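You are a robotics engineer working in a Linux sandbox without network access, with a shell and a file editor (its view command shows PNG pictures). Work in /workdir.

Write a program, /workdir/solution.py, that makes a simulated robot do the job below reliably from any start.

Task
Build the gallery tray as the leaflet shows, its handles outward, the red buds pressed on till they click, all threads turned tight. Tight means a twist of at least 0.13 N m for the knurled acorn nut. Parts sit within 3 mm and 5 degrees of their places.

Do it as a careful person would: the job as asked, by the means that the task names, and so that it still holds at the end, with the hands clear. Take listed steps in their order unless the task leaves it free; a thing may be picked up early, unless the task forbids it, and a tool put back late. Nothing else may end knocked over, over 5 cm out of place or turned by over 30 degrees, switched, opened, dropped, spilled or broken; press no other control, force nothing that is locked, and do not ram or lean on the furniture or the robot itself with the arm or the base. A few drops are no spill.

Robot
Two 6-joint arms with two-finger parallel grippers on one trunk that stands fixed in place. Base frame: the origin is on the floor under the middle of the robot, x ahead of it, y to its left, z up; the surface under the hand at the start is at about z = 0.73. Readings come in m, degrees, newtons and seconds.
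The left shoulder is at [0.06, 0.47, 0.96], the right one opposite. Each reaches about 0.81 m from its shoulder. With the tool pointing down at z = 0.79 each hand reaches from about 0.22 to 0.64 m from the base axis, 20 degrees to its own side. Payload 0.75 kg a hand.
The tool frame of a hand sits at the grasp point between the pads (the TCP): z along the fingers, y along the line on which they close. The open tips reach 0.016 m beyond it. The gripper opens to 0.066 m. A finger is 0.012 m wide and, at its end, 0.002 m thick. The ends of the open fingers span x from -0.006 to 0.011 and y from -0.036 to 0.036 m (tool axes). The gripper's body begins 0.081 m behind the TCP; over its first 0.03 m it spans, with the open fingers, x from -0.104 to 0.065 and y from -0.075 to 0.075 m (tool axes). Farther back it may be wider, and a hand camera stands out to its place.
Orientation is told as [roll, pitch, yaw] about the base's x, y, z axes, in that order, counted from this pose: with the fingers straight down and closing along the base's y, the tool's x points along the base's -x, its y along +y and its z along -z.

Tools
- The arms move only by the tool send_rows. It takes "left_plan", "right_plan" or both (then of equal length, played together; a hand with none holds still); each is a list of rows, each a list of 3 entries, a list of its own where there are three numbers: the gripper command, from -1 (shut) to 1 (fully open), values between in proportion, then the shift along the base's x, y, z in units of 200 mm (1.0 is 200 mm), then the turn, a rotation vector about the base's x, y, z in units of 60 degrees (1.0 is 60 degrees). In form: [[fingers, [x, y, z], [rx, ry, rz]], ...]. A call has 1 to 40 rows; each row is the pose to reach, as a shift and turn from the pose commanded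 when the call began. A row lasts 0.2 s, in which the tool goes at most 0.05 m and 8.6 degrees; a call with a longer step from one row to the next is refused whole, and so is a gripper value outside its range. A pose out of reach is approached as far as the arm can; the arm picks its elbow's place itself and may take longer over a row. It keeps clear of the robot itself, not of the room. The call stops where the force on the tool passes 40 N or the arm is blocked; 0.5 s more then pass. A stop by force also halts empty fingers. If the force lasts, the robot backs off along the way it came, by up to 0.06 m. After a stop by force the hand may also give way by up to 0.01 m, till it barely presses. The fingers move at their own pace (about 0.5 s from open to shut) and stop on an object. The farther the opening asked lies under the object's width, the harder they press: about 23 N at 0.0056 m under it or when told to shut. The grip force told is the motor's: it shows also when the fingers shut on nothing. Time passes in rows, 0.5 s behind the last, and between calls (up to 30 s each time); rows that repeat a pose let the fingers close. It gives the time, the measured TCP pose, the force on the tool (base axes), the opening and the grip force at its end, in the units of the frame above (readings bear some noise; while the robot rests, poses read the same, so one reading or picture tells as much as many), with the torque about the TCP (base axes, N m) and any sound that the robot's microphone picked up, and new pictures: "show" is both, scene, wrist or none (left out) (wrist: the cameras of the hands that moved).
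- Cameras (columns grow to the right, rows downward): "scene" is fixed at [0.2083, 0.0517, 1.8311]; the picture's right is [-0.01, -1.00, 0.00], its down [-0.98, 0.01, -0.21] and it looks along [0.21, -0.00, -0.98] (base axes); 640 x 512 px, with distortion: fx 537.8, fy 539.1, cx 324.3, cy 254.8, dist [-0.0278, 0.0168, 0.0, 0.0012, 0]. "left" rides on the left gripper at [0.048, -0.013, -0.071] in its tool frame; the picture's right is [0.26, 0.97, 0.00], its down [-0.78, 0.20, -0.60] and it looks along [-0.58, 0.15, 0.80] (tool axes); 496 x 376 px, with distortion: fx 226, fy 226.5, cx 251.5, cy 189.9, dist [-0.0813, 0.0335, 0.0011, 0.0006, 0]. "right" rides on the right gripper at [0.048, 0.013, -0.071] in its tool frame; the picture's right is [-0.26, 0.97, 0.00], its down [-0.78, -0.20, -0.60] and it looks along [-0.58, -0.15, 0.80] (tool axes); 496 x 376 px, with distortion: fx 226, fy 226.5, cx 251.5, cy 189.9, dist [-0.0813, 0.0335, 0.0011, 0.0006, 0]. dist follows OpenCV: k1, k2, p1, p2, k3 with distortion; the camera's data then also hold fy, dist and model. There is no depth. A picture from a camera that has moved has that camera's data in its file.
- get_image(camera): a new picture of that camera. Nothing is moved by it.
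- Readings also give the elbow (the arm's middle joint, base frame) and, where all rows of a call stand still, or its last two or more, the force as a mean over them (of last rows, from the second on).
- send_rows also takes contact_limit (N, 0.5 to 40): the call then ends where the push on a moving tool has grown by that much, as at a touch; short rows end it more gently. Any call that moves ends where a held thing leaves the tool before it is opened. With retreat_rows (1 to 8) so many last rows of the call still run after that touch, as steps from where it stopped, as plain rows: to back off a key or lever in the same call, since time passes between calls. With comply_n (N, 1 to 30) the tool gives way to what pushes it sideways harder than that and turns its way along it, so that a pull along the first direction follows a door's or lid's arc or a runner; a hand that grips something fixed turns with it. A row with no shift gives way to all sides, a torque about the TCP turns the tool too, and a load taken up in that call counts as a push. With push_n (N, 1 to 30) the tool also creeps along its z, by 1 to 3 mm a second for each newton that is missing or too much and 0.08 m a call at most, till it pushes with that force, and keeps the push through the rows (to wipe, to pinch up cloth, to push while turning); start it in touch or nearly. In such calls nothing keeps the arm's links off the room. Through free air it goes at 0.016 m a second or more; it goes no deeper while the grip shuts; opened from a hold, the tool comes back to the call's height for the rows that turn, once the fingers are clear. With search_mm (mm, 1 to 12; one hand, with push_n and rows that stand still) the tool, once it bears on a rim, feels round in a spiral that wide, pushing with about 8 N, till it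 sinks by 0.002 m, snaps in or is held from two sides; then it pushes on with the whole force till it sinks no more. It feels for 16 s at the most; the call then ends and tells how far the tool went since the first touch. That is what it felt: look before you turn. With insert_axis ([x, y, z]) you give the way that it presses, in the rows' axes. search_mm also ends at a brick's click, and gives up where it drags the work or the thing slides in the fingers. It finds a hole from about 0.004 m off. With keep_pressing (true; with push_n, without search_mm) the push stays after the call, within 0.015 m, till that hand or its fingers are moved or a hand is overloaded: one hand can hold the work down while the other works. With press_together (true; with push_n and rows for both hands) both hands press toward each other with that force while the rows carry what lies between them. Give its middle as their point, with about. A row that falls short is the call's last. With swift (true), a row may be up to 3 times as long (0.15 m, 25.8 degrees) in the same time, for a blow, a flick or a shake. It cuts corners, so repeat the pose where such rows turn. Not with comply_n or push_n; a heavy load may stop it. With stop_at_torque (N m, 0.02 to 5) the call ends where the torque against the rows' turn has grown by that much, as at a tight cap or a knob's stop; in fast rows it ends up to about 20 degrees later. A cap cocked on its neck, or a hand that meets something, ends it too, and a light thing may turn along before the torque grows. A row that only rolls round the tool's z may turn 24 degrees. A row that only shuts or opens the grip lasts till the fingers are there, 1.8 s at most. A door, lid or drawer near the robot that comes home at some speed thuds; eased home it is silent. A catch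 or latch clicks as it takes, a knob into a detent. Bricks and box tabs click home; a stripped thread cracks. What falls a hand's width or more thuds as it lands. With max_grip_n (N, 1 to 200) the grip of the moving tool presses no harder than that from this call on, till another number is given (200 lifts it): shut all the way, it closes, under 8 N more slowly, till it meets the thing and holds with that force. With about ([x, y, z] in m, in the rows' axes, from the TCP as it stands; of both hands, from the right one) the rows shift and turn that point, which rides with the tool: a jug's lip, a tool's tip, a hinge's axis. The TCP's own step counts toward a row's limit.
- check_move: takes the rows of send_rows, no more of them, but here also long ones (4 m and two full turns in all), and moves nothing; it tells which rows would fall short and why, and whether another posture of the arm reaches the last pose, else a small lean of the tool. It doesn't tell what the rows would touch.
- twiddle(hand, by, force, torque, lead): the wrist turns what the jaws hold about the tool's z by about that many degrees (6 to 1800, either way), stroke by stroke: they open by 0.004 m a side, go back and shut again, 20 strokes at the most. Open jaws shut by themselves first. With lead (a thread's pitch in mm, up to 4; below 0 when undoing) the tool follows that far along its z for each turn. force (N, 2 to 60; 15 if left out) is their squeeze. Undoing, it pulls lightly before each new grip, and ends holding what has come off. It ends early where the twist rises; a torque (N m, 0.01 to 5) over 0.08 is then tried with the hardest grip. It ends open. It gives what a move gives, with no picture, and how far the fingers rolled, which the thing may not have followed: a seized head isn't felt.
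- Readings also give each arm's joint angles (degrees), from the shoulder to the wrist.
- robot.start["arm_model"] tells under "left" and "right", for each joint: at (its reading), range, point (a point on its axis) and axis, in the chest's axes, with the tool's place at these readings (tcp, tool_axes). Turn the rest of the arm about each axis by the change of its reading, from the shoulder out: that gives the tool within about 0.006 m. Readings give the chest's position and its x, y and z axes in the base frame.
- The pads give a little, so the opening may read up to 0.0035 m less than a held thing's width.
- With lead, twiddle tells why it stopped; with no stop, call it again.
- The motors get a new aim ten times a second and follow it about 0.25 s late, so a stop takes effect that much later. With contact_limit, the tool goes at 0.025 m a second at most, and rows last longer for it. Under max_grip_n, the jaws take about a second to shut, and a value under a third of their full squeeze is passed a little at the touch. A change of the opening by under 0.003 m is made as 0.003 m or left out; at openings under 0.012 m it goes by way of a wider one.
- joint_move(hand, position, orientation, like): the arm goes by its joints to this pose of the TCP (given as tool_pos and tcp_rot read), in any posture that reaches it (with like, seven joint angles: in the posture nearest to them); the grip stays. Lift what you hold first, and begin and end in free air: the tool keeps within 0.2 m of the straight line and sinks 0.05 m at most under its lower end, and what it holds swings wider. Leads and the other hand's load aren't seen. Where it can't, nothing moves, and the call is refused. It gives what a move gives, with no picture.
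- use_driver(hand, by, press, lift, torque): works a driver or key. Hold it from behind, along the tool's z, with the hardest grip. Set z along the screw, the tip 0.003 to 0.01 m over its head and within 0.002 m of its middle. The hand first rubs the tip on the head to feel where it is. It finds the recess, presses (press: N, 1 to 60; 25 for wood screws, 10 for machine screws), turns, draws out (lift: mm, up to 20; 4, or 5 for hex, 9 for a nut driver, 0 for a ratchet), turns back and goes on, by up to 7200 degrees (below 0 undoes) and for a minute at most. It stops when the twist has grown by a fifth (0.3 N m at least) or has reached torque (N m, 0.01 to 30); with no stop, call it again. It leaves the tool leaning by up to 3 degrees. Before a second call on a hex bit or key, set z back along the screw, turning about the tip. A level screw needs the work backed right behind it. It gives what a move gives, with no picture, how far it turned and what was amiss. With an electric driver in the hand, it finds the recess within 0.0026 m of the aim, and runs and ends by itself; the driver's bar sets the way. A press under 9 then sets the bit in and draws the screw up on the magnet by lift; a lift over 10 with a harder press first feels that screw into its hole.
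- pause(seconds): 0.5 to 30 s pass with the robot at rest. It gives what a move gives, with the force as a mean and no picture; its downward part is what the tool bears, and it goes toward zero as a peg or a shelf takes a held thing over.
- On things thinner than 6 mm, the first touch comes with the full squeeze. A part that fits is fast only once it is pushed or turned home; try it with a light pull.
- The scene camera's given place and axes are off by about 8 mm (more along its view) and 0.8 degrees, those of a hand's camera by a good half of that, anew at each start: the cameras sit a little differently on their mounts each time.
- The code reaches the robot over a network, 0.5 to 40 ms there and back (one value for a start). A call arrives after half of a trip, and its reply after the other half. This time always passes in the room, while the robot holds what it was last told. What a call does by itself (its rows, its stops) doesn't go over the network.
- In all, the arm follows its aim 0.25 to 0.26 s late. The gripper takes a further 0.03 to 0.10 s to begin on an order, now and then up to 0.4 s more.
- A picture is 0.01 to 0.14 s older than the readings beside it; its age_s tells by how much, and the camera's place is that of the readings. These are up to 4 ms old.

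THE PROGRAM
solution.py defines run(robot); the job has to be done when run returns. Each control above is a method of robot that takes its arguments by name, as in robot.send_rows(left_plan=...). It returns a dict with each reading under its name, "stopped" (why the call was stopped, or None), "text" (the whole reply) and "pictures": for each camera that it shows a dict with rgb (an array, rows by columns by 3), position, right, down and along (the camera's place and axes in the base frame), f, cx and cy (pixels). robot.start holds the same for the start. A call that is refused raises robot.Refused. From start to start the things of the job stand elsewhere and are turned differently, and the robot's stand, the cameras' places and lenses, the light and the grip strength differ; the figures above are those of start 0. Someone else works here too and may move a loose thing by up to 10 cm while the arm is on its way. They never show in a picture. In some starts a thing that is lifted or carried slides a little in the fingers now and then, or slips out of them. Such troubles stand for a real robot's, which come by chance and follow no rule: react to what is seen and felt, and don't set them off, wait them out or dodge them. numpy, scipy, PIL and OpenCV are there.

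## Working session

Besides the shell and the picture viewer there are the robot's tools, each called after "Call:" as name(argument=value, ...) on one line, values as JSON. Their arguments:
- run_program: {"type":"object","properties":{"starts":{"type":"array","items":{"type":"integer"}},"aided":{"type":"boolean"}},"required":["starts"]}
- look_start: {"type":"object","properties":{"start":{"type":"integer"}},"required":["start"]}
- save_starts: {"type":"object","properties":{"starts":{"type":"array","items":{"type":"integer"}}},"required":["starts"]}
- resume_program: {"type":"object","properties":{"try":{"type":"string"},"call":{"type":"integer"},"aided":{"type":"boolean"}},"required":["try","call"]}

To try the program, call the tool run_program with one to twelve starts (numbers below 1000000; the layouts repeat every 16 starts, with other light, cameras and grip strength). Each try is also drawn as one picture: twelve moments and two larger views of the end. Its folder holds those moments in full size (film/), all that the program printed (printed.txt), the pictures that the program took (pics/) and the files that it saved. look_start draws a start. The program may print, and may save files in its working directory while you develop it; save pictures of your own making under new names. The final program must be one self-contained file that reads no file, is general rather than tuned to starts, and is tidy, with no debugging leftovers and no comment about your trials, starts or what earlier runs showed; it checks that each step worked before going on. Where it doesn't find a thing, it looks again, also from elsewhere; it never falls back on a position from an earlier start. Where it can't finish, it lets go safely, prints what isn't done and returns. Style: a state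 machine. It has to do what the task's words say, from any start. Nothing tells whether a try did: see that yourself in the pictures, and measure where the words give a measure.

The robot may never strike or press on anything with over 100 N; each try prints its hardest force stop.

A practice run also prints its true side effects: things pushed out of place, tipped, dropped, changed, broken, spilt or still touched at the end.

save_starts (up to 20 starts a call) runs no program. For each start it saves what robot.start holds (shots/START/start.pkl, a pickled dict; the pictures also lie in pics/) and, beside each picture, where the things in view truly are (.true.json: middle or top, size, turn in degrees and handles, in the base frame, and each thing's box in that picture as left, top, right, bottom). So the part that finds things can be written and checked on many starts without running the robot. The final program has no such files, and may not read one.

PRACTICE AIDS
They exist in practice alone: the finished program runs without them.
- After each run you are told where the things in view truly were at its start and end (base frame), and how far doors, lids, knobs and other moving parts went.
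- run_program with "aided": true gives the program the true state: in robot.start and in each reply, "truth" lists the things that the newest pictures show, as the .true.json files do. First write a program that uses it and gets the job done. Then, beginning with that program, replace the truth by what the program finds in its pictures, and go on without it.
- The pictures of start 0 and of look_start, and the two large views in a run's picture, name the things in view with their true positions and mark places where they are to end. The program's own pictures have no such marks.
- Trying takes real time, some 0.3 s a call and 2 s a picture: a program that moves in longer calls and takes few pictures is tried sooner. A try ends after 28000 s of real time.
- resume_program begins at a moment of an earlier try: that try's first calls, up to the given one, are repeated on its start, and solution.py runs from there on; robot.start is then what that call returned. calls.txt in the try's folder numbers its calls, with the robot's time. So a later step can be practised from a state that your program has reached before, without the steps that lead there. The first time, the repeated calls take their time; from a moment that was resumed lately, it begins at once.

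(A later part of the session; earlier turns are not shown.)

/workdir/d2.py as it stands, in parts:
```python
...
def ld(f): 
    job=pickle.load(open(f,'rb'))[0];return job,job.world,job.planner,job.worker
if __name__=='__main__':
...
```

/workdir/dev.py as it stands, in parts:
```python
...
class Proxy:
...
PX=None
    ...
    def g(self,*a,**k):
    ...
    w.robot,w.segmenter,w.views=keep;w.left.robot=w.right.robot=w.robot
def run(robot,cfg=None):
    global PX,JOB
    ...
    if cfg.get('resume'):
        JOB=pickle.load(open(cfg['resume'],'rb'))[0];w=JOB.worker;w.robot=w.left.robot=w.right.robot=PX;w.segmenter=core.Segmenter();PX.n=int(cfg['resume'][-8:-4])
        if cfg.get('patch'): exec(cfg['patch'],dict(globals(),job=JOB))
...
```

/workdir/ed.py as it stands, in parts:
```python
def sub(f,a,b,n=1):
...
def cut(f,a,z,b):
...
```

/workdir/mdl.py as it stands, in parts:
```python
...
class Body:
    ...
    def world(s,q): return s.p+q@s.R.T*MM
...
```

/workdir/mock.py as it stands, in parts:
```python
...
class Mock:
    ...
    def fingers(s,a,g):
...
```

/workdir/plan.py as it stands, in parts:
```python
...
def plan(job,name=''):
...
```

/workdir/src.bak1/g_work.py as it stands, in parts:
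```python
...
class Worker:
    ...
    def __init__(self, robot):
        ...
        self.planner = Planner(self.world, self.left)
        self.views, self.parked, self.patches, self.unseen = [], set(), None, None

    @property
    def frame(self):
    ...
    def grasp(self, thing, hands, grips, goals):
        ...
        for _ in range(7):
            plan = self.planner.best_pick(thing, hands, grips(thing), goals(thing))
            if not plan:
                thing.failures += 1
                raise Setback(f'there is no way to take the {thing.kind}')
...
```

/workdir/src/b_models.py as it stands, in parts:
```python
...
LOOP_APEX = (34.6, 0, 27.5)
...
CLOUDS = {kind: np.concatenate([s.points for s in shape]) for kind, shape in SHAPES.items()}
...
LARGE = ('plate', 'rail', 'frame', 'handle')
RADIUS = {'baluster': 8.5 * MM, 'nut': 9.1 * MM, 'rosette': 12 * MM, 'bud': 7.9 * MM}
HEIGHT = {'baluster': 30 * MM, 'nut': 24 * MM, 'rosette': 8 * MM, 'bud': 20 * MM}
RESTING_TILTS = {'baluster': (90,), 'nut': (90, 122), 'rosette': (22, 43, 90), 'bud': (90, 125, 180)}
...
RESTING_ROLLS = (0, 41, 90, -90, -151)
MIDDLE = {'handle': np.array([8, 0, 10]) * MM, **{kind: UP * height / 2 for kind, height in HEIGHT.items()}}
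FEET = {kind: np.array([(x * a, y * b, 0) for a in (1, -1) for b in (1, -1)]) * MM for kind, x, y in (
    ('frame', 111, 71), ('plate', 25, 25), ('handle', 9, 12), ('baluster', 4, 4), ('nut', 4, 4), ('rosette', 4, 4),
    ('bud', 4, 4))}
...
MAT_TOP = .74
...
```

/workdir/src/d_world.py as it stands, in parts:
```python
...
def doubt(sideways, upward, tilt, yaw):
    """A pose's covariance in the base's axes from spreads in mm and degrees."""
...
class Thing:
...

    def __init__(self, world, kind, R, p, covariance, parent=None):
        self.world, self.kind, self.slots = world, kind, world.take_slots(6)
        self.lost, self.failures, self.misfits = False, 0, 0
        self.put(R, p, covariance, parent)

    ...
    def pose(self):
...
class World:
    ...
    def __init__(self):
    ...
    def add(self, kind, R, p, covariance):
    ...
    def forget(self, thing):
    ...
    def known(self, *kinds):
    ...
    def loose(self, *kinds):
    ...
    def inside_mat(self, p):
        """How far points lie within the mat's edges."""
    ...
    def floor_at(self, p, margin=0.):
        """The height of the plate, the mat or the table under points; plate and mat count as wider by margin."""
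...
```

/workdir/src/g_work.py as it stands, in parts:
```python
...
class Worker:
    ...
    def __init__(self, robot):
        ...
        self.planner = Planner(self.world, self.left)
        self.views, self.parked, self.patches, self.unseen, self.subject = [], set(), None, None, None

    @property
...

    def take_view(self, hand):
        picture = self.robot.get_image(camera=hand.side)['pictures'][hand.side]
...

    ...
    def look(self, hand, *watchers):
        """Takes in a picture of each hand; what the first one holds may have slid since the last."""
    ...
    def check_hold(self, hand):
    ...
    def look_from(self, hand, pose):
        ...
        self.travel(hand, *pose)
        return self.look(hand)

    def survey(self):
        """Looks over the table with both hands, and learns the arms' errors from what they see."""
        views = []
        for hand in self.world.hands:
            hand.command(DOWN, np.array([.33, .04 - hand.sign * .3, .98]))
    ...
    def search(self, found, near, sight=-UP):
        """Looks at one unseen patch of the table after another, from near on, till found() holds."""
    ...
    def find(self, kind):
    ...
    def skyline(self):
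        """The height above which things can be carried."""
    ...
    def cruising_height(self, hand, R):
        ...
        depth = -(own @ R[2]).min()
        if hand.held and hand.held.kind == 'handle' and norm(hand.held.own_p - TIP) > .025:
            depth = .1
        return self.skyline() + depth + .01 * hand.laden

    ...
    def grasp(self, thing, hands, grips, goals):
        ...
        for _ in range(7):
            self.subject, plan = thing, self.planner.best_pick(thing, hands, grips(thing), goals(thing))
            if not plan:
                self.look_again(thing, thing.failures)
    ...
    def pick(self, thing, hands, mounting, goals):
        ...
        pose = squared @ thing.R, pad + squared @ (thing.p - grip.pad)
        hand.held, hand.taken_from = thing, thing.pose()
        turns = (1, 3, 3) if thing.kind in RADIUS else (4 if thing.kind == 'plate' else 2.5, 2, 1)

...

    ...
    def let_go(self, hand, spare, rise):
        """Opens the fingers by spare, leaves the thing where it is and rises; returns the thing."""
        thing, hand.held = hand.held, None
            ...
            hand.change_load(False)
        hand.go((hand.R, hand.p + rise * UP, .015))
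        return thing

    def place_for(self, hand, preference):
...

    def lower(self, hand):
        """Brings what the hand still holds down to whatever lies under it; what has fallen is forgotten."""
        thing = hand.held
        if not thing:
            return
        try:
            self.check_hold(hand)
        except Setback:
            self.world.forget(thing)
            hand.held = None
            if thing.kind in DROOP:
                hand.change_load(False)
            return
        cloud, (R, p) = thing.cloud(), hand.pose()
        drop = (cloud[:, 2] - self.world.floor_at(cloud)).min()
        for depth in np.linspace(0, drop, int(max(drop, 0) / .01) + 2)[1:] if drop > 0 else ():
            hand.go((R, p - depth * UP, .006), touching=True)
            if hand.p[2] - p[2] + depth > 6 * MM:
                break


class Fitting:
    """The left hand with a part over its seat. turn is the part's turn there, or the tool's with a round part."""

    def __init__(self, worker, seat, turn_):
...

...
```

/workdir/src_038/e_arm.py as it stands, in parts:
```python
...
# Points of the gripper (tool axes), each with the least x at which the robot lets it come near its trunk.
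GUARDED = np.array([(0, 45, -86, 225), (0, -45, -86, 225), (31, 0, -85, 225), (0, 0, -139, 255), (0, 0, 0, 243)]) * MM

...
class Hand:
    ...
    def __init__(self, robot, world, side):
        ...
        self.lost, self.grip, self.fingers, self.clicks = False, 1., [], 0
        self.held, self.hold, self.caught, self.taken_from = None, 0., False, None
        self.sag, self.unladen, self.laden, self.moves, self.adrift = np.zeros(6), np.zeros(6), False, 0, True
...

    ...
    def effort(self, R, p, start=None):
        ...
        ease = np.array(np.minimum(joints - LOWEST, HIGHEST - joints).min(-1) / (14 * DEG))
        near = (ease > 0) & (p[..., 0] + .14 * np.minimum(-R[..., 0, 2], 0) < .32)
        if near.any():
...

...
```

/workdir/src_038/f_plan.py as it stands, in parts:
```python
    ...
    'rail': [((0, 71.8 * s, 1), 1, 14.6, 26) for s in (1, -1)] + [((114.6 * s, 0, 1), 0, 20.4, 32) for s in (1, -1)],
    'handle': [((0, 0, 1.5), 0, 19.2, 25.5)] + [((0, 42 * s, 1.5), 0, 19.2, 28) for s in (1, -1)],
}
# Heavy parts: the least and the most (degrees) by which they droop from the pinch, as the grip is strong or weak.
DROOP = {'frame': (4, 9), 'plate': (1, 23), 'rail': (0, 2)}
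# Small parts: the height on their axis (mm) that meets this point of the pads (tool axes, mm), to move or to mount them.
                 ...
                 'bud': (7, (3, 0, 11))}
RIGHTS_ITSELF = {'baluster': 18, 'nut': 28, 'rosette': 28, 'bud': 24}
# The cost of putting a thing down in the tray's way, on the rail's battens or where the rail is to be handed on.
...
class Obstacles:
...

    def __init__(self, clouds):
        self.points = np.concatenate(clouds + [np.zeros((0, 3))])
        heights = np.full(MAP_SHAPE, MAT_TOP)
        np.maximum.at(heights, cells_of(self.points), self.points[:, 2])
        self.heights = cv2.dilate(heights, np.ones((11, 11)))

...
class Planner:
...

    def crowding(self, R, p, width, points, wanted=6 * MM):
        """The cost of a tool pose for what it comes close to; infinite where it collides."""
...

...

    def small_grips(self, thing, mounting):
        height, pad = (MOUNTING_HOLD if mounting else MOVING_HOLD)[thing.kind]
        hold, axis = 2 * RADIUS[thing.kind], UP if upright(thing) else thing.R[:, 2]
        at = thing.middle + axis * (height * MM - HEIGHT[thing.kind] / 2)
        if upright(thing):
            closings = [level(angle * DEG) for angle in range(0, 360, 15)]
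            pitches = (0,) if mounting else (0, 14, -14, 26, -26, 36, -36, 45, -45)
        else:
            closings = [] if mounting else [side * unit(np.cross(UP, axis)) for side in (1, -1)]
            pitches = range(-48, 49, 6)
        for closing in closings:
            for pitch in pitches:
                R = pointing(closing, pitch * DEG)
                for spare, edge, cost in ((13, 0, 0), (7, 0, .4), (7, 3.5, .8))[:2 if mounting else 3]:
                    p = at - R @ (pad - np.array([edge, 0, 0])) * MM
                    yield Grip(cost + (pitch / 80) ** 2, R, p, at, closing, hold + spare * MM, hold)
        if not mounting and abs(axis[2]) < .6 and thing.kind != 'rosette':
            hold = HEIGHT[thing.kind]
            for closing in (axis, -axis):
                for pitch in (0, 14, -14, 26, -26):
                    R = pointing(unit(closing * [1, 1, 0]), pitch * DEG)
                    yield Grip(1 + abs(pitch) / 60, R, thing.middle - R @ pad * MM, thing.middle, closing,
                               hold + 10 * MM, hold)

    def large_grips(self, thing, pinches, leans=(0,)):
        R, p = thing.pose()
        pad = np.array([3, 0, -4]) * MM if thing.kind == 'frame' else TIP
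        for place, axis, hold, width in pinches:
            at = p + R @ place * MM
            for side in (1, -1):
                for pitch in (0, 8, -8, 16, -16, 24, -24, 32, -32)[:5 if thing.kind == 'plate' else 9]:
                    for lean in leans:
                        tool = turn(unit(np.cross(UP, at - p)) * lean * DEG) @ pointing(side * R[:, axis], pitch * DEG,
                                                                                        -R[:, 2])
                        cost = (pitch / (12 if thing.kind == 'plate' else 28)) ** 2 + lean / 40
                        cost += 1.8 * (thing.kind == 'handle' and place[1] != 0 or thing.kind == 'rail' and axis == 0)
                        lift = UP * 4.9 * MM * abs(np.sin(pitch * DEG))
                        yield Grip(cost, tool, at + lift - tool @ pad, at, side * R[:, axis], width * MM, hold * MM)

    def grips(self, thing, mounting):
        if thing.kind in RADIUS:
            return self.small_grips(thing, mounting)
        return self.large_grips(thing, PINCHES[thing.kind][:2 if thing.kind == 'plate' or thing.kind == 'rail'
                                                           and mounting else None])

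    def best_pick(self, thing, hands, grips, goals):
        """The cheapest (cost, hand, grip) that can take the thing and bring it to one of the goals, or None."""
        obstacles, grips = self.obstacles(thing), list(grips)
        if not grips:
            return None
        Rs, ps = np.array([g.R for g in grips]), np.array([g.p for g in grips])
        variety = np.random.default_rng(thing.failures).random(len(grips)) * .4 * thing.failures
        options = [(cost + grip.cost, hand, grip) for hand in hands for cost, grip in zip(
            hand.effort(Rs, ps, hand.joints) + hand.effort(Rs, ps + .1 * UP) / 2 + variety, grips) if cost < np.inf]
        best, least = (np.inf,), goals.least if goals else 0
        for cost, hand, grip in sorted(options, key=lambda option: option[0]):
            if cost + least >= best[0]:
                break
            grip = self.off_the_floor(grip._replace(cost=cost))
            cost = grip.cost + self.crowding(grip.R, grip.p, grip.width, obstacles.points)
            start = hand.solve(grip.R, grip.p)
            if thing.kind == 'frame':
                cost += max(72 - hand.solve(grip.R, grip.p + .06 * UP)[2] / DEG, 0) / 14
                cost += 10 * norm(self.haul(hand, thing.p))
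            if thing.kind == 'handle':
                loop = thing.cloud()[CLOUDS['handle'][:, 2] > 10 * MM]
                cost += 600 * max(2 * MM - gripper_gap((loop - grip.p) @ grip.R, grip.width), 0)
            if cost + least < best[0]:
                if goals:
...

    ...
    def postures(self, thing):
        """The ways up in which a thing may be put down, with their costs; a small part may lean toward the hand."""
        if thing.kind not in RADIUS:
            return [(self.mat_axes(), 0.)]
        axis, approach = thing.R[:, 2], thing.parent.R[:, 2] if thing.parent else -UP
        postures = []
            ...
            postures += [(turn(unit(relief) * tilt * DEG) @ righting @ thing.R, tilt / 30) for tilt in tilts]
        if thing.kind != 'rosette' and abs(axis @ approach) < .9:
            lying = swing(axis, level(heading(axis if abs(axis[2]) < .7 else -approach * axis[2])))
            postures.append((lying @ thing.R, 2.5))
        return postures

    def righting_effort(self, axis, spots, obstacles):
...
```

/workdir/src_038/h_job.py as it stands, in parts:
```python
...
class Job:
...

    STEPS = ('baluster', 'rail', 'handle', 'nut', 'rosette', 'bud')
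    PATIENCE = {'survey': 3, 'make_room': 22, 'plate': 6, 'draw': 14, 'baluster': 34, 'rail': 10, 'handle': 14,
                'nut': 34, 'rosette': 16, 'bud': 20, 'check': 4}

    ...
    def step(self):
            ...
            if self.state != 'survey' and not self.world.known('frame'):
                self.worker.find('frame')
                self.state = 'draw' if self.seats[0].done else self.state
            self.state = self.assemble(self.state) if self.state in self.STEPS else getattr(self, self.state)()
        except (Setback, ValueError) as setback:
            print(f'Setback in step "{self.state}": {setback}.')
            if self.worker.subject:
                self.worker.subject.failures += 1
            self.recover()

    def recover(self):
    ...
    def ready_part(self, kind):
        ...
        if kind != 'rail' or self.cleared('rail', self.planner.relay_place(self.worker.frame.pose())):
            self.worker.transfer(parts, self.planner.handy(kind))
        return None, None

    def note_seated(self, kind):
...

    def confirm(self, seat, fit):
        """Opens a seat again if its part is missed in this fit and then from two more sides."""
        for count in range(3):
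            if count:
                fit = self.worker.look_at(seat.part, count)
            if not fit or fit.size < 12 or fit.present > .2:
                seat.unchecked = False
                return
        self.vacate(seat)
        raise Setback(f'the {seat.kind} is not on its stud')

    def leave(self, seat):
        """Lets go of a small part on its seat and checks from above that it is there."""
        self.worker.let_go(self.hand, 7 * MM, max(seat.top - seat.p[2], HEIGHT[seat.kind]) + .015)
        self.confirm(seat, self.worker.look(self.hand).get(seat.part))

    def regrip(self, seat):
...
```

```bash
cd /workdir; cat > e3.py <<'E'
from ed import *
sub(A,"""GUARDED = np.array([(0, 45, -86, 225), (0, -45, -86, 225), (31, 0, -85, 225), (0, 0, -139, 255), (0, 0, 0, 243)]) * MM""",
"""GUARDED = np.array([(0, 45, -86, 225), (0, -45, -86, 225), (31, 0, -85, 225), (0, 0, -139, 255), (0, 0, 0, 243),
                    (-100, 25, -90, 190), (-100, -25, -90, 190)]) * MM""")
sub(A,"(p[..., 0] + .14 * np.minimum(-R[..., 0, 2], 0) < .32)","(p[..., 0] - np.maximum(R[..., 0, :], 0) @ [.05, 0, .14] < .32)")
sub(A,"self.held, self.hold, self.caught, self.taken_from = None, 0., False, None","self.held, self.hold, self.caught, self.taken_from, self.picked_at = None, 0., False, None, None")
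sub(W,"self.lost, self.failures, self.misfits = False, 0, 0","self.lost, self.failures, self.misfits, self.spurned = False, 0, 0, []")
# planner
sub(P,"""    def __init__(self, clouds):
""","""    def __init__(self, clouds, margin=5):
""")
sub(P,"np.ones((11, 11)))","np.ones((2 * margin + 1,) * 2))")
sub(P,"""    def crowding(self""",'''    def way_out(self, thing):
        """The shortest level shift after which a part can be lifted without catching under a large one."""
        heights, cloud = Obstacles([t.cloud() for t in self.world.known(*LARGE) if t is not thing], 2).heights, thing.cloud()
        shifts = (length * MM * level(angle * DEG) for length in range(0, 45, 4) for angle in range(0, 360, 30))
        return next((shift for shift in shifts if (heights[cells_of(cloud + shift)]
                                                   < np.maximum(cloud[:, 2], MAT_TOP) + 8 * MM).all()), np.zeros(3))

    def crowding(self''')
sub(P,"""        if upright(thing):
            closings = [level(angle * DEG) for angle in range(0, 360, 15)]
""","""        if upright(thing) or axis[2] < -.97 and not mounting:
            closings = [level(angle * DEG) for angle in range(0, 360, 15)]
""")
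cut(P,"    def large_grips(","    def best_pick(",'''    def large_grips(self, thing, pinches, leans=(0,)):
        R, p = thing.pose()
        pad = np.array([3, 0, -4]) * MM if thing.kind == 'frame' else TIP
        pitches = (0, 8, -8, 16, -16, 24, -24, 32, -32)[:5 if thing.kind == 'plate' else 9]
        for (place, axis, hold, width), side, pitch, lean in product(pinches, (1, -1), pitches, leans):
            at, closing, down = p + R @ place * MM, side * R[:, axis], R[:, 0 if axis == 2 else 2]
            tool = turn(unit(np.cross(UP, at - p)) * lean * DEG) @ pointing(closing, pitch * DEG,
                                                                            -down * np.sign(down[2]))
            cost = (pitch / (12 if thing.kind == 'plate' else 28)) ** 2 + lean / 40
            cost += 1.8 * (thing.kind == 'handle' and place[1] != 0 or thing.kind == 'rail' and axis == 0)
            lift = UP * 4.9 * MM * abs(np.sin(pitch * DEG))
            yield Grip(cost, tool, at + lift - tool @ pad, at, closing, width * MM, hold * MM)

    def loop_grips(self, handle):
        """Grips on the apex of a handle's loop, which is round, so that the handle may lie at any roll."""
        R, p = handle.pose()
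        at, across = p + R @ LOOP_APEX * MM, unit(np.cross(UP, R[:, 1]))
        depth = np.clip(at[2] - self.world.floor_at(at) - 1 * MM, 3.5 * MM, 8 * MM)
        for side, pitch, lean in product((1, -1), (0, 15, -15), (0, 12, -12) + (24, -24) * (depth > 7 * MM)):
            tool = turn(np.cross(across, UP) * lean * DEG) @ pointing(side * across, pitch * DEG)
            cost = 1.5 * upright(handle) + (pitch / 20) ** 2 + (lean / 20) ** 2
            yield Grip(cost, tool, at - tool @ (TIP - depth * UP), at, tool[:, 1], 19 * MM, 8.5 * MM)

    def handle_grips(self, handle, mounting):
        across, _, up = handle.R[2]
        if up > .8 and abs(across) < .25:
            pinches = PINCHES['handle']
        elif mounting or up > -.8 and abs(across) < .8:
            pinches = []
        else:
            pinches = PINCHES['handle upside down' if up < -.8 else 'handle on edge']
        return [*self.large_grips(handle, pinches), *(() if mounting else self.loop_grips(handle))]

    def grips(self, thing, mounting):
        if thing.kind in RADIUS:
            return self.small_grips(thing, mounting)
        if thing.kind == 'handle':
            return self.handle_grips(thing, mounting)
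        sides = 4 if thing.kind == 'rail' and not mounting else 2
        return self.large_grips(thing, PINCHES[thing.kind][:sides])

''')
sub(P,"""0, 19.2, 28) for s in (1, -1)],
""","""0, 19.2, 28) for s in (1, -1)],
    'handle upside down': [((0, y, 6.5), 0, 19.2, 30) for y in (0, 42, -42)],
    'handle on edge': [((0, y, 4), 2, 8, 18) for y in (0, 42, -42)],
""")
sub(P,"""RIGHTS_ITSELF = {""","""# Rolls at which a handle may be let go, with their costs: it then stands, leans on its loop or lies on edge.
RELEASE_ROLLS = {0: 0, 8: .3, -20: .4, -40: .8, 41: 3.5, 85: 4, 115: 4.5, -90: 7}
RIGHTS_ITSELF = {""")
sub(P,"""        variety = np.random.default_rng(thing.failures).random(len(grips)) * .4 * thing.failures
""","""        variety = sum(.8 * ((Rs * R).sum((1, 2)) > 1 + 2 * np.cos(25 * DEG)) for R in thing.spurned)
""")
sub(P,"""                loop = thing.cloud()[CLOUDS['handle'][:, 2] > 10 * MM]
                cost += 600 * max(2 * MM - gripper_gap((loop - grip.p) @ grip.R, grip.width), 0)
""","""                by_loop = (grip.pad - thing.p) @ thing.R[:, 2] > 10 * MM
                rest = thing.cloud()[(CLOUDS['handle'][:, 2] > 10 * MM) != by_loop]
                cost += 600 * max(2 * MM - gripper_gap((rest - grip.p) @ grip.R, grip.width), 0)
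""")
sub(P,"""        if thing.kind not in RADIUS:
            return [(self.mat_axes(), 0.)]
""","""        if thing.kind == 'handle' and not upright(thing):
            return [(self.mat_axes() @ rot_y(roll * DEG), cost) for roll, cost in RELEASE_ROLLS.items()
                    if rot_y(roll * DEG)[2] @ thing.R[2] > -.2]
        if thing.kind not in RADIUS:
            return [(self.mat_axes(), 0.)]
""")
sub(P,"if thing.kind != 'rosette' and abs(axis @ approach) < .9:","if thing.kind != 'rosette' and (abs(axis @ approach) < .9 or axis[2] < -.9):")
sub(B,"('handle', 9, 12)","('handle', 9, 12)")
# worker
sub(G,"""        if hand.held and hand.held.kind == 'handle' and norm(hand.held.own_p - TIP) > .025:
            depth = .1
""","""        if hand.held and hand.held.kind == 'handle' and abs((hand.held.own_p - TIP) @ hand.held.own_R[:, 1]) > .025:
            depth = .1
""")
sub(G,"""self.views, self.parked, self.patches, self.unseen, self.subject = [], set(), None, None, None
""","""self.views, self.parked, self.patches, self.unseen = [], set(), None, None
        self.subject, self.approach = None, None
""")
sub(G,"""    def take_view(self""",'''    def blame(self):
        """Notes that the work on the last part went wrong, so that another part or another grip comes first."""
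        if self.subject:
            self.subject.failures += 1
            self.subject.spurned += [] if self.approach is None else [self.approach]

    def take_view(self''')
sub(G,"""            self.subject, plan = thing, self.planner.best_pick(thing, hands, grips(thing), goals(thing))
""","""            plan = self.planner.best_pick(thing, hands, grips(thing), goals(thing))
            self.subject, self.approach = thing, plan and plan[2].R
""")
sub(G,"hand.held, hand.taken_from = thing, thing.pose()","hand.held, hand.taken_from, hand.picked_at = thing, thing.pose(), (R, p)")
sub(G,"""            self.look(hand)
        return hand

    def let_go""","""            self.look(hand)
        elif self.planner.way_out(thing).any():
            hand.go((R, p + 2 * MM * UP + 1.2 * self.planner.way_out(thing), .005), touching=True)
        return hand

    def let_go""")
sub(G,"""        hand.go((hand.R, hand.p + rise * UP, .015))
        return thing
""","""        closing = hand.R[:, 1] * bool(thing and thing.kind == 'handle')
        hand.go((hand.R, hand.p + rise * unit(UP - closing * closing[2]), .015))
""")
sub(G,"leaves the thing where it is and rises; returns the thing.","leaves the thing where it is and rises; from a handle, along the fingers.")
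cut(G,"    def lower(self, hand):","\n\nclass Fitting",'''    def lower(self, hand):
        """Brings what the hand still holds down to whatever lies under it. What has fallen is forgotten, and what
        has turned in the fingers is taken back to where it was picked up."""
        thing = hand.held
        if not thing:
            return
        try:
            self.check_hold(hand)
            drop = (thing.cloud()[:, 2] - self.world.floor_at(thing.cloud())).min()
        except Setback:
            self.world.forget(thing)
            hand.held, (R, p) = None, hand.picked_at
            if thing.kind in DROOP:
                hand.change_load(False)
            if thing.kind in DROOP or hand.opening < 2 * MM or hand.caught:
                return
            self.travel(hand, R, np.r_[p[:2], self.skyline() + .06])
            drop = hand.p[2] - p[2] - 3 * MM
        R, p = hand.pose()
        for depth in np.linspace(0, drop, int(max(drop, 0) / .01) + 2)[1:] if drop > 0 else ():
            hand.go((R, p - depth * UP, .006), touching=True)
            if hand.p[2] - p[2] + depth > 6 * MM:
                break
''')
# job
cut(J,"    PATIENCE = {","\n    def __init__","""    PATIENCE = {'survey': 3, 'make_room': 30, 'plate': 10, 'draw': 20, 'baluster': 50, 'rail': 16, 'handle': 26,
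                'nut': 50, 'rosette': 26, 'bud': 30, 'check': 4}
""")
sub(J,"""                self.worker.find('frame')
                self.state = 'draw' if self.seats[0].done else self.state
""","""                self.relocate()
""")
sub(J,"""            if self.worker.subject:
                self.worker.subject.failures += 1
            self.recover()
""",'''            self.worker.blame()
            self.recover()

    def relocate(self):
        """Finds the frame again. What was meanwhile taken for loose parts round about it may be its own."""
        frame = self.worker.find('frame')[0]
        for thing in self.world.loose(*MIDDLE):
            if (abs((thing.middle - frame.p) @ frame.R)[:2] < (.18, .14)).all():
                self.world.forget(thing)
        self.worker.inspect(frame.p, 2)
        self.state = 'draw' if self.seats[0].done else self.state
''')
sub(J,"""            self.worker.transfer(parts, self.planner.handy(kind))
""","""            self.worker.transfer(parts, self.planner.handy(kind))
            self.worker.subject.failures, self.worker.subject.spurned = 0, []
""")
cut(J,"    def confirm(","    def leave(",'''    def confirm(self, seat, fit):
        """Opens a seat again if its part is missed, and neither this fit nor one from three more sides shows it."""
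        missed = False
        for count in range(4):
            if count:
                fit = self.worker.look_at(seat.part, count)
            if fit and fit.size > 8 and fit.present > .2:
                break
            missed = missed or bool(fit and fit.size > 12)
        else:
            if missed:
                self.vacate(seat)
                raise Setback(f'the {seat.kind} is not on its stud')
        seat.unchecked = False

''')
E
python e3.py; python build.py; python - <<'E'
import pickle,glob,numpy as np
# how the first confirming look of each small part went
import re,collections
S=collections.defaultdict(list)
for r in glob.glob('runs/03[78]_start*'):
    L=open(r+'/trace.txt').read().split('\n')
    for i,l in enumerate(L):
        m=re.search(r'leave \[seat-(\w+)\[ *(-?\d+) +(-?\d+)',l)
        if m:
            n=next((int(x.split()[0]) for x in L[i:i+8] if ' look ' in x),None)
            if n is None: continue
            d=pickle.load(open(f'{r}/snap/{n:04d}.pkl','rb'));T=[t for t in d['things'] if t['kind']==m[1] and t['parent']=='frame']
            if not T: continue
            t=min(T,key=lambda t:np.linalg.norm(t['p']-d['eye']));S[m[1]].append('-' if not t['fit'] else '%d/%.1f'%(t['fit'][1],t['fit'][3]))
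for k,v in S.items(): print(k,' '.join(v))
E
```

```text
446881 v/w8.pkl
baluster 51/1.0 52/0.9 52/0.9 53/0.9 52/0.9 52/0.9 57/1.0 55/1.0 57/0.9 55/0.9 55/0.9 55/0.9 49/1.0 49/1.0 52/0.9 52/0.9 52/0.9 52/0.9 50/0.8 50/0.9 51/0.8 50/0.9 50/0.9 50/0.9 51/1.0 53/0.7 51/0.9 51/1.0 52/0.9 52/1.0 53/1.0 53/1.0 54/0.9 50/0.9 54/1.0 54/0.9
nut 46/0.5 46/0.9 46/0.9 - 56/0.8 50/0.7 45/0.8 47/0.7 49/0.8 38/0.9 49/0.8 48/0.9
rosette 75/0.9 76/0.6 79/0.1 69/0.5 71/0.7 67/0.8
bud 30/1.0 26/0.7 17/0.5 19/0.0 19/0.0 17/0.0 20/0.0 17/0.0 17/0.0 18/0.0 18/0.0 17/0.0 20/0.0 17/0.0 26/1.0 24/1.0
```

```bash
cd /workdir; cat >> d2.py <<'E'
E
python - <<'E'
from ed import *
sub('d2.py',"job=pickle.load(open(f,'rb'))[0];return","job=pickle.load(open(f,'rb'))[0];upgrade(job);return")
sub('dev.py',"def run(robot,cfg=None):","""def upgrade(job):
    for t in job.world.things: t.__dict__.setdefault('spurned',[])
    for h in job.world.hands: h.__dict__.setdefault('picked_at',h.pose())
    job.worker.__dict__.setdefault('approach',None)
def run(robot,cfg=None):""")
sub('dev.py',"w.segmenter=core.Segmenter();PX.n","w.segmenter=core.Segmenter();upgrade(JOB);PX.n")
E
grep "=====" runs/038_start43/trace.txt | awk '{printf "%s:%s ",$1,$4}'; cat > mc.py <<'E'
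from d2 import *
job,W,P,w=ld(sys.argv[1]);kind=sys.argv[2];where=sys.argv[3];rng=np.random.default_rng(1);F=w.frame;out=[]
for i in range(int(sys.argv[4])):
    R=rot_z(rng.random()*6.3)@rot_y(rng.choice(RESTING_ROLLS[1:] if kind=='handle' else (0,90,90,RESTING_TILTS[kind][-1]) if kind!='rosette' else (0,))*DEG)
    for _ in range(999):
        q=(rng.random(2)*2-1)*{'in':[.13,.09],'rim':[.13,.09],'out':[.17,.13],'free':[.4,.25]}[where];m=F.p+F.R@np.r_[q,0];gap=([.1326,.0925]-abs(q)).min()
        if where=='rim' and gap>.02 or where=='out' and not -.02<gap<.003 or where=='free' and (gap>-.09 or W.inside_mat(m)<.05): continue
        m[2]=F.p[2]+.0242 if where in('in','rim') else W.floor_at(m*[1,1,0]+.745*UP)
        p=m-(R@MIDDLE[kind])*[1,1,0]-UP*(CLOUDS[kind]@R[2]).min();c=CLOUDS[kind]@R.T+p;ob=P.obstacles().points
        from scipy.spatial import cKDTree
        if where in('in','rim') and (abs((c-F.p)@F.R)[:,:2]>[.1305,.0904]).any(): continue
        ob=ob[ob[:,2]>m[2]+.002]
        if cKDTree(ob).query(c)[0].min()>.002: break
    t=W.add(kind,R,p,doubt(1,1,1,1));t0=time.time();g=P.free_places(t,P.handy(kind));pl=P.best_pick(t,W.hands,P.grips(t,False),g);s=''
    if pl and kind=='handle':
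        _,h,gr=pl;k=P.best_goal(h,gr.R.T@R,(p-gr.p)@gr.R,gr.hold,g,None,P.obstacles(t));s=' hold %.0f to %.0f tool %.0f'%(gr.hold*1e3,np.arctan2(-g.Rs[k[3]][2,0],g.Rs[k[3]][2,2])/DEG,180-tilt_of(k[1])/DEG)
    out.append('%s t%.0f %s%s'%(np.round(q*1e3).astype(int),np.arctan2(-R[2,0],R[2,2])/DEG,'%.1f'%pl[0] if pl else 'NONE',s)+(' %.0fs'%(time.time()-t0) if time.time()-t0>3 else ''));W.forget(t)
print(kind,where,' | '.join(out))
E
ls runs/038_start43/ck | tr '\n' ' '
```

```text
0:survey 28:make_room 42:make_room 55:make_room 55:plate 97:draw 118:draw 118:baluster 139:baluster 160:baluster 164:baluster 186:baluster 210:baluster 233:baluster 254:baluster 254:rail 270:rail 289:rail 330:rail 330:handle 358:handle 373:handle 385:handle 424:handle 424:nut 440:nut 532:nut 546:nut 648:nut 668:nut 765:nut 790:nut 805:nut 898:nut 898:rosette 918:rosette 940:rosette 940:bud 958:bud 983:bud 1001:bud 1017:bud 1042:bud 1042:check 0000.pkl 0028.pkl 0042.pkl 0055.pkl 0097.pkl 0118.pkl 0139.pkl 0160.pkl 0164.pkl 0186.pkl 0210.pkl 0233.pkl 0254.pkl 0270.pkl 0289.pkl 0330.pkl 0358.pkl 0373.pkl 0385.pkl 0424.pkl 0440.pkl 0532.pkl 0546.pkl 0648.pkl 0668.pkl 0765.pkl 0790.pkl 0805.pkl 0898.pkl 0918.pkl 0940.pkl 0958.pkl 0983.pkl 1001.pkl 1017.pkl 1042.pkl s0162.pkl s0383.pkl 
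```

```bash
cd /workdir; C=runs/038_start43/ck; time python mc.py $C/0385.pkl handle free 12;  python mc.py $C/0385.pkl handle in 6; python mc.py $C/0648.pkl nut in 12;  python mc.py $C/0648.pkl nut rim 12; python mc.py $C/0648.pkl nut out 12; python mc.py $C/0160.pkl baluster rim 10; python mc.py $C/0918.pkl rosette in 10; python mc.py $C/0983.pkl bud free 10
```

```text
nut in [-49 -14] t122 2.8 | [-24   9] t122 3.2 | [ 10 -31] t122 3.0 | [-51  -8] t122 3.0 | [-77 -43] t90 7.3 | [-57  -3] t90 1.6 | [58  7] t90 1.8 | [32 50] t122 6.2 | [37 63] t122 NONE | [-62  61] t122 NONE | [ 66 -63] t90 6.4 | [48 52] t90 NONE
nut rim [29 75] t122 NONE | [-65 -76] t122 NONE | [-36 -73] t90 6.6 | [75 75] t90 6.7 | [38 80] t90 5.6 | [116  27] t90 NONE | [-115   25] t-0 3.1 | [-112  -76] t-0 NONE | [-58  74] t122 5.6 | [81 76] t90 6.5 | [-56  80] t90 5.7 | [-20  75] t-0 3.0
nut out [   5 -100] t122 6.3 | [-149   37] t122 4.7 | [-142   92] t-0 0.2 | [134 -20] t90 NONE | [ 59 109] t122 5.0 | [-149   85] t-0 0.2 | [ -27 -102] t-0 3.5 | [ -83 -111] t90 NONE | [-133  -77] t122 NONE | [142  49] t122 14.2 | [118 -98] t90 NONE | [-99 105] t-0 0.2
baluster rim [-76  73] t90 2.0 | [-115  -21] t90 4.0 | [113 -10] t90 4.6 | [39 80] t90 2.3 | [67 76] t90 3.9 | [-114    1] t90 5.8 | [114  12] t90 4.5 | [116 -63] t-0 0.9 | [-113   -8] t90 4.5 | [-115    1] t90 5.0
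rosette in [-20  59] t-0 2.6 | [66  7] t-0 0.3 | [ 75 -35] t-0 1.2 | [-95 -17] t-0 0.8 | [-62  45] t-0 0.8 | [ 11 -40] t-0 0.5 | [-100   22] t-0 3.4 | [29 75] t-0 2.8 | [ 7 -7] t-0 0.3 | [37 63] t-0 0.5
bud free [-293  -48] t180 NONE | [-307   62] t180 3.6 | [-350   71] t90 1.1 | [-228   70] t90 1.7 | [-280   -9] t180 NONE | [-380   87] t180 3.7 | [-268  -62] t180 NONE | [-315   67] t180 3.6 | [-338   -6] t-0 0.4 | [-294    3] t90 1.5Traceback (most recent call last):
  File "/workdir/mc.py", line 14, in <module>
    t=W.add(kind,R,p,doubt(1,1,1,1));t0=time.time();g=P.free_places(t,P.handy(kind));pl=P.best_pick(t,W.hands,P.grips(t,False),g);s=''
                                                                                                              ~~~~~~~^^^^^^^^^
  File "/workdir/core.py", line 1515, in grips
    return self.handle_grips(thing, mounting)
           ~~~~~~~~~~~~~~~~~^^^^^^^^^^^^^^^^^
  File "/workdir/core.py", line 1509, in handle_grips
    return [*self.large_grips(handle, pinches), *(() if mounting else self.loop_grips(handle))]
           ^^^^^^^^^^^^^^^^^^^^^^^^^^^^^^^^^^^^^^^^^^^^^^^^^^^^^^^^^^^^^^^^^^^^^^^^^^^^^^^^^^^^
  File "/workdir/core.py", line 1496, in loop_grips
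    for side, pitch, lean in product((1, -1), (0, 15, -15), (0, 12, -12) + (24, -24) * (depth > 7 * MM)):
                                                                           ~~~~~~~~~~^~~~~~~~~~~~~~~~~~
TypeError: can't multiply sequence by non-int of type 'numpy.bool'

real	0m0.563s
user	0m0.430s
sys	0m0.051s
Traceback (most recent call last):
  File "/workdir/mc.py", line 14, in <module>
    t=W.add(kind,R,p,doubt(1,1,1,1));t0=time.time();g=P.free_places(t,P.handy(kind));pl=P.best_pick(t,W.hands,P.grips(t,False),g);s=''
                                                                                                              ~~~~~~~^^^^^^^^^
  File "/workdir/core.py", line 1515, in grips
    return self.handle_grips(thing, mounting)
           ~~~~~~~~~~~~~~~~~^^^^^^^^^^^^^^^^^
  File "/workdir/core.py", line 1509, in handle_grips
    return [*self.large_grips(handle, pinches), *(() if mounting else self.loop_grips(handle))]
           ^^^^^^^^^^^^^^^^^^^^^^^^^^^^^^^^^^^^^^^^^^^^^^^^^^^^^^^^^^^^^^^^^^^^^^^^^^^^^^^^^^^^
  File "/workdir/core.py", line 1496, in loop_grips
    for side, pitch, lean in product((1, -1), (0, 15, -15), (0, 12, -12) + (24, -24) * (depth > 7 * MM)):
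                                                                           ~~~~~~~~~~^~~~~~~~~~~~~~~~~~
TypeError: can't multiply sequence by non-int of type 'numpy.bool'
```

```bash
cd /workdir; cat > e4.py <<'E'
from ed import *
sub(P,"""        for side, pitch, lean in product((1, -1), (0, 15, -15), (0, 12, -12) + (24, -24) * (depth > 7 * MM)):
""","""        for side, pitch, lean in product((1, -1), (0, 15, -15), (0, 12, -12, 24, -24)[:5 if depth > 7 * MM else 3]):
""")
cut(P,"    def small_grips(","    def large_grips(",'''    def small_grips(self, thing, mounting):
        """Grips across a small part's axis; one that lies may also be taken end to end."""
        height, pad = (MOUNTING_HOLD if mounting else MOVING_HOLD)[thing.kind]
        hold, axis = 2 * RADIUS[thing.kind], UP if upright(thing) else thing.R[:, 2]
        at, along = thing.middle + axis * (height * MM - HEIGHT[thing.kind] / 2), level(heading(axis))
        slants = (0,) if mounting else (0, 14, -14, 26, -26, 36, -36, 45, -45)
        if upright(thing) or axis[2] < -.97 and not mounting:
            tools = [(pointing(level(yaw * DEG), pitch * DEG), (pitch / 80) ** 2)
                     for yaw in range(0, 360, 15) for pitch in slants]
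        elif mounting:
            return
        else:
            tools = [(turn(along * lean * DEG) @ pointing(side * np.cross(UP, along), pitch * DEG),
                      (pitch / 80) ** 2 + abs(lean) / 14)
                     for side in (1, -1) for pitch in range(-48, 49, 6) for lean in (0, 16, -16)]
        margins = ((13, 0, 0), (7, 0, .4), (7, 3.5, .8))[:2 if mounting else 3]
        for (R, cost), (spare, edge, dearer) in product(tools, margins):
            p = at - R @ (pad - np.array([edge, 0, 0])) * MM
            yield Grip(cost + dearer, R, p, at, R[:, 1], hold + spare * MM, hold)
        if abs(axis[2]) < .6 and thing.kind != 'rosette':
            hold = HEIGHT[thing.kind]
            for side, pitch, (spare, edge, dearer) in product((1, -1), slants, ((10, 0, 1), (7, 3.5, 1.8))):
                R = pointing(side * along, pitch * DEG)
                p = thing.middle - R @ (pad - np.array([edge, 0, 0])) * MM
                yield Grip(dearer + abs(pitch) / 60, R, p, thing.middle, side * axis, hold + spare * MM, hold)

''')
cut(P,"""        if thing.kind != 'rosette' and (abs(axis @ approach)""","        return postures\n","""        if thing.kind != 'rosette' and abs(axis @ approach) < .9:
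            lying = swing(axis, level(heading(axis if abs(axis[2]) < .7 else -approach * axis[2])))
            postures.append((lying @ thing.R, 2.5))
        elif thing.kind != 'rosette' and axis[2] < -.9:
            postures += [(swing(axis, level(yaw * DEG)) @ thing.R, 2.5) for yaw in range(0, 360, 45)]
""")
E
python e4.py; python build.py;  C=runs/038_start43/ck; time python mc.py $C/0385.pkl handle free 12;  python mc.py $C/0385.pkl handle in 6;  python mc.py $C/0648.pkl nut rim 12; python mc.py $C/0648.pkl nut out 12;python mc.py $C/0983.pkl bud free 10
```

```text
447293 v/w8.pkl
handle free [-293  -48] t-151 6.0 hold 19 to 115 tool 65 | [-394   73] t-151 6.1 hold 19 to 115 tool 65 | [-380   87] t90 4.6 hold 8 to 41 tool 49 | [-315   67] t-151 8.6 hold 19 to 115 tool 66 | [-338   -6] t41 1.2 hold 8 to -0 tool 29 | [-294    3] t-90 2.5 hold 8 to -40 tool 52 | [-373  -35] t-151 6.9 hold 19 to 115 tool 66 | [-275  -57] t90 5.1 hold 8 to 85 tool 24 | [-227  -43] t90 4.9 hold 8 to 85 tool 17 | [-309  -17] t41 1.2 hold 8 to -0 tool 29 | [-355  -57] t-90 2.6 hold 8 to -20 tool 46 | [-258   63] t-90 1.0 hold 8 to -40 tool 50
handle in [-49 -14] t-151 6.0 hold 19 to 115 tool 65 | [-24   9] t-151 7.1 hold 19 to 115 tool 66 | [ 10 -31] t-151 7.8 hold 8 to -90 tool 61 | [-51  -8] t-151 8.4 hold 8 to -90 tool 49 | [ 40 -12] t90 4.2 hold 8 to 41 tool 49 | [-41   8] t90 4.2 hold 8 to 85 tool 5
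nut rim [29 75] t122 NONE | [-65 -76] t122 NONE | [-36 -73] t90 6.6 | [75 75] t90 6.7 | [38 80] t90 5.6 | [116  27] t90 NONE | [-115   25] t-0 3.1 | [-112  -76] t-0 NONE | [-58  74] t122 5.6 | [81 76] t90 5.8 | [-56  80] t90 5.7 | [-20  75] t-0 3.0
nut out [   5 -100] t122 6.3 | [-149   37] t122 4.7 | [-142   92] t-0 0.2 | [134 -20] t90 NONE | [ 59 109] t122 5.0 | [-149   85] t-0 0.2 | [ -27 -102] t-0 3.5 | [ -83 -111] t90 NONE | [-133  -77] t122 NONE | [142  49] t122 7.7 | [118 -98] t90 NONE | [-99 105] t-0 0.2
bud free [-293  -48] t180 NONE | [-307   62] t180 3.6 | [-350   71] t90 1.1 | [-228   70] t90 1.7 | [-280   -9] t180 NONE | [-380   87] t180 3.7 | [-268  -62] t180 NONE | [-315   67] t180 3.6 | [-338   -6] t-0 0.4 | [-294    3] t90 1.5
real	0m5.294s
user	0m5.104s
sys	0m0.036s
```

```bash
cd /workdir; python - <<'E'
from ed import *
sub(P,"""            postures += [(swing(axis, level(yaw * DEG)) @ thing.R, 2.5) for yaw in range(0, 360, 45)]
""","""            postures += [(swing(axis, unit(level(yaw * DEG) - .9 * UP)) @ thing.R, 2.5) for yaw in range(0, 360, 45)]
""")
E
python build.py; python mc.py runs/038_start43/ck/0983.pkl bud free 10; ./tt 038_start53 483 492 120; sed -n '484,487p' runs/038_start53/calls.txt | cut -c1-150; echo '{"setbacks":4,"seconds":260,"steps":0,"until":["nut"],"resume":"/workdir/runs/038_start53/ck/0485.pkl"}' > cfg.json; cat solution.py
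```

```text
447309 v/w8.pkl
bud free [-293  -48] t180 3.0 | [-307   62] t180 2.7 | [-350   71] t90 1.1 | [-228   70] t90 1.7 | [-280   -9] t180 2.8 | [-380   87] t180 2.8 | [-268  -62] t180 2.9 | [-315   67] t180 2.7 | [-338   -6] t-0 0.4 | [-294    3] t90 1.5
 483 727.3 fingers [0.007] -> 6.0
 485 729.6 joint_move right None [0.3755, 0.0201, 0.9147] [-1.2, -3.4, 104.0]
 485 729.6 ===== handle
 487 732.5 look r 487 plat:0.92/70 rail:0.93/15 fram:0.27/5X rose:0.00/24X | frame[0.7 0.5 -0. ]t0/0
 487 732.5 add handle@[392 15 740] t0
 487 732.5 grasp [handle@[392 16 740],[left]]
 490 744.8 go l 2 [393.7 12.2 798.9] miss [0.4 -0.2 0.5] [0.1 -0.1 -0.5] op24.3 Fz2
 491 744.8 look l 491 hand:0.47/234X | 
484 728.9 s send_rows
485 729.6 s joint_move
486 732.5 s send_rows
487 732.5 s get_image
import sys; sys.path.insert(0,'/workdir')
from dev import run
```

Call:
resume_program(try="038_start53", call=485, aided=true)

```text
start 53: the program ran to its end; ended at 805 s after 48 calls; force stops 0; side effects: none; picture: runs/039_start53/film.png
truly, at the start (base frame, m): cast foot frame middle [0.585, 0.152, 0.774], turned 2.0 degrees; chased oblong plate middle [0.576, 0.4, 0.747], turned -94.0 degrees; baluster middle [0.386, 0.226, 0.755], turned -168.0 degrees; baluster middle [0.327, 0.109, 0.755], turned 95.0 degrees; baluster middle [0.366, 0.342, 0.755], turned -137.0 degrees; baluster middle [0.296, 0.159, 0.745], turned -111.0 degrees; baluster middle [0.421, 0.292, 0.755], turned -86.0 degrees; baluster middle [0.334, 0.388, 0.755], turned 134.0 degrees; gallery rail middle [0.54, -0.202, 0.751], turned -90.0 degrees; scroll handle middle [0.372, -0.315, 0.756], turned -44.0 degrees; scroll handle middle [0.325, 0.508, 0.756], turned 73.0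 degrees; rosette middle [0.611, -0.04, 0.744], turned 124.0 degrees; rosette middle [0.324, -0.045, 0.744], turned 159.0 degrees; knurled acorn nut middle [0.315, 0.058, 0.749], turned 5.0 degrees; knurled acorn nut middle [0.419, -0.169, 0.749], turned 39.0 degrees; knurled acorn nut middle [0.399, -0.112, 0.749], turned -126.0 degrees
truly, at the end (base frame, m): cast foot frame middle [0.502, 0.366, 0.779], turned 89.0 degrees; chased oblong plate middle [0.501, 0.366, 0.769], turned -91.0 degrees; baluster middle [0.55, 0.476, 0.78], turned 175.0 degrees; baluster middle [0.544, 0.252, 0.78], turned -15.0 degrees; baluster middle [0.43, 0.368, 0.78], turned -139.0 degrees; baluster middle [0.574, 0.363, 0.78], turned -99.0 degrees; baluster middle [0.454, 0.255, 0.78], turned -101.0 degrees; baluster middle [0.46, 0.479, 0.78], turned 132.0 degrees; gallery rail middle [0.503, 0.365, 0.799], turned 89.0 degrees; scroll handle middle [0.498, 0.238, 0.819], turned -92.0 degrees; scroll handle middle [0.506, 0.493, 0.819], turned 89.0 degrees; rosette middle [0.349, 0.236, 0.744], turned 152.0 degrees; knurled acorn nut middle [0.419, -0.166, 0.749], turned 75.0 degrees; knurled acorn nut middle [0.4, -0.114, 0.749], turned -68.0 degrees; knurled acorn nut middle [0.336, -0.167, 0.749], turned 73.0 degrees; enamel bud middle [0.37, 0.359, 0.75], turned 81.0 degrees
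  (call 529)
Not done: 4 x nut, 2 x rosette, 2 x bud
HALT until
state nut calls 533 sim 805s real 128s cpu 8s setbacks 1
```

```bash
cd /workdir; ./tt 039_start53 485 533 140; cat runs/039_start53/printed.txt
```

```text
 485 729.6 ===== handle
 487 732.5 add handle@[390 15 744] t39
 487 732.5 look r 487 plat:0.98/68 rail:0.96/12 fram:0.60/5 rose:0.00/24X | frame[1.4 0.4 -0. ]t0/0
 487 732.5 transfer [[handle@[390 15 743]]]
 487 732.5 grasp [handle@[390 15 743],[left,right]]
 491 746.2 joint_move left None [0.4343, 0.0304, 0.775] [-1.9, 1.9, -72.2]
 491 746.2 go l 2 [433.7 22.8 781.9] miss [-1. 2.5 -7.6] [0.6 0.4 -0.1] op19.2 Fz-0
 492 746.2 look l 492 | 
 493 748.2 go l 1 [433.9 22.7 775.7] miss [-1.8 2.6 -2.2] [0.6 0.6 -0.1] op19.2 Fz-2
 494 749.4 go l 1 [433.9 22.7 762.2] miss [1.9 -2.7 1.2] [-0.4 -0.4 -0.1] op19.2 Fz2
 495 750.3 go l 1 [433.9 22.7 762.2] miss [0.6 -0.4 0. ] [-0.2 -0.1 0.1] op19.2 Fz-3
 495 750.3 line_up 1.0 [-0.6 0.9 0. ] h5.0
 496 751.4 sink 757.2 miss -0.8 off [-0.4 2.1 -0.7] op19.2 Fz2
 497 752.3 fingers [] -> 9.3
 497 752.3 put_down [left]
 498 757.9 go l 3 [403.6 100. 798.4] miss [-0.9 1.4 -1.1] [-0. 0.4 0.3] op9.3 Fz2
 499 757.9 look l 499 plat:0.68/100/s22 rail:0.39/145X fram:0.54/27 hand*:0.41/146X/s37 | frame[0.9 1.1 -0. ]t0/0 handle[-0.5 0. -3
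 500 759.6 go l 1 [403.6 100. 780.4] miss [-1.7 -0.3 -0.9] [-0.2 0.1 -0.3] op9.3 Fz1
 501 760.9 go l 1 [403.6 100. 774.4] miss [0.4 0.2 0.8] [-0.2 0.2 0.1] T op9.3 Fz2
 502 762.1 fingers [0.0153] -> 15.3
 503 763.6 go l 1 [386. 88.4 802. ] miss [-0.2 -1.3 0.5] [-0.1 -0.1 -0.3] op15.3 Fz-3
 504 763.6 look l 504 mat:0.48/76X plat:0.67/90 rail:0.40/144X fram:0.88/25 | frame[1. 1.6 0. ]t0/0
 504 763.6 ===== handle
 504 763.6 grasp [handle@[382 90 736],[left]]
 505 768.6 go l 3 [380.4 86.6 801.5] miss [0.5 0.7 0.6] [0. 0.2 -0. ] op25.2 Fz3
 506 768.6 look l 506 | 
 507 770.2 go l 1 [377.2 85.6 798.6] miss [0.3 0.1 -0.1] [-0. -0.3 -0.1] op25.2 Fz1
 508 771.7 go l 1 [377.2 85.6 763.6] miss [-0. 1. 0.1] [-0.1 -0.1 0.1] op25.2 Fz2
 509 772.6 line_up 0.9 [-0.4 0.9 0. ] h4.5
 510 773.7 sink 758.6 miss -0.2 off [-0.4 -0.1 -0.2] op25.2 Fz2
 511 774.6 fingers [] -> 18.3
 511 774.6 mount [[seat-handle[-112 0]]]
 511 774.6 engage []
 512 780.7 go l 3 [496.6 255.7 866.3] miss [0.6 -0.1 0.2] [0. -0. 0.1] op18.3 Fz1
 513 780.7 look l 513 rail:0.73/73 hand*:0.77/252 | handle[1.4 1.5 0.2]t3/6
 514 782.1 go l 1 [495.4 256.5 858.4] miss [0.6 0.6 -0.9] [0.3 0.1 -0.2] op18.3 Fz-3
 515 782.1 look l 515 rail:0.71/31 balu:0.25/19X hand*:0.73/247 | handle[1.6 1.8 -0.4]t1/4
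 516 783.4 go l 1 [495.3 256.1 850.3] miss [0.1 0.6 -0.6] [0.2 0.1 0.1] op18.3 Fz1
 517 783.4 look l 517 rail:0.47/21X hand*:0.75/251 | handle[0.8 1.4 -0.4]t0/3
 518 784.6 go l 1 [495.4 256.1 845.2] miss [0.4 0.3 0.3] [0.3 -0. 0.2] op18.3 Fz2
 519 784.6 look l 519 rail:0.65/20 hand*:0.75/247 | handle[1.5 2.3 -0.7]t0/3
 519 784.6 slip_on [0]
 520 785.7 go l 1 [495.3 256. 843.2] miss [0. 0.3 -0.9] [0.1 -0.1 0. ] op18.3 Fz1
 522 787.5 line_up 1.0 [0.8 0.5 0. ] h3.6
 523 789.2 sink 829.2 miss 2.9 off [0.8 -1. -6.1] op18.3 Fz2
 524 789.2 look l 524 rail:0.42/22X rose:0.10/22X hand*:0.73/242 | handle[0.9 1.8 -0.8]t1/1
 524 789.2 slip_on -> True
 524 789.2 engage -> True
 524 789.2 push_home []
 525 790.6 go l 1 [495.1 256.1 825.7] miss [0.9 -0.9 1.9] [-0.3 -0.1 -0. ] T op18.3 Fz-2
 526 791.9 go l 1 [495.1 256.1 819.2] miss [0.8 -0.9 3.2] [-0.2 -0.4 -0.1] T op18.3 Fz6
 527 792.8 fingers [0.0243] -> 24.3
 528 794.5 go l 1 [494.8 259.2 880.3] miss [1. 0.8 1.2] [-0.2 -0.3 0. ] op24.3 Fz-4
 529 794.5 look l 529 plat:0.21/58X rail:0.56/151 fram:0.66/15 | frame[0.3 0.7 0. ]t0/0
 529 794.5 attach [handle@[499 254 803],seat-handle[-112 0]]
 529 794.5 ===== handle
 530 797.0 fingers [0.0313] -> 31.2
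 531 798.4 go l 1 [496.3 260. 900.8] miss [0.4 -0.4 0.4] [-0. 0.1 0.1] op31.2 Fz-4
 533 805.0 go l 1 [310. 460. 950.] miss [-0.8 0.4 0.5] [-0.2 -0.1 -0.1] op31.2 Fz1
  (call 529)
Not done: 4 x nut, 2 x rosette, 2 x bud
HALT until
state nut calls 533 sim 805s real 128s cpu 8s setbacks 1
```

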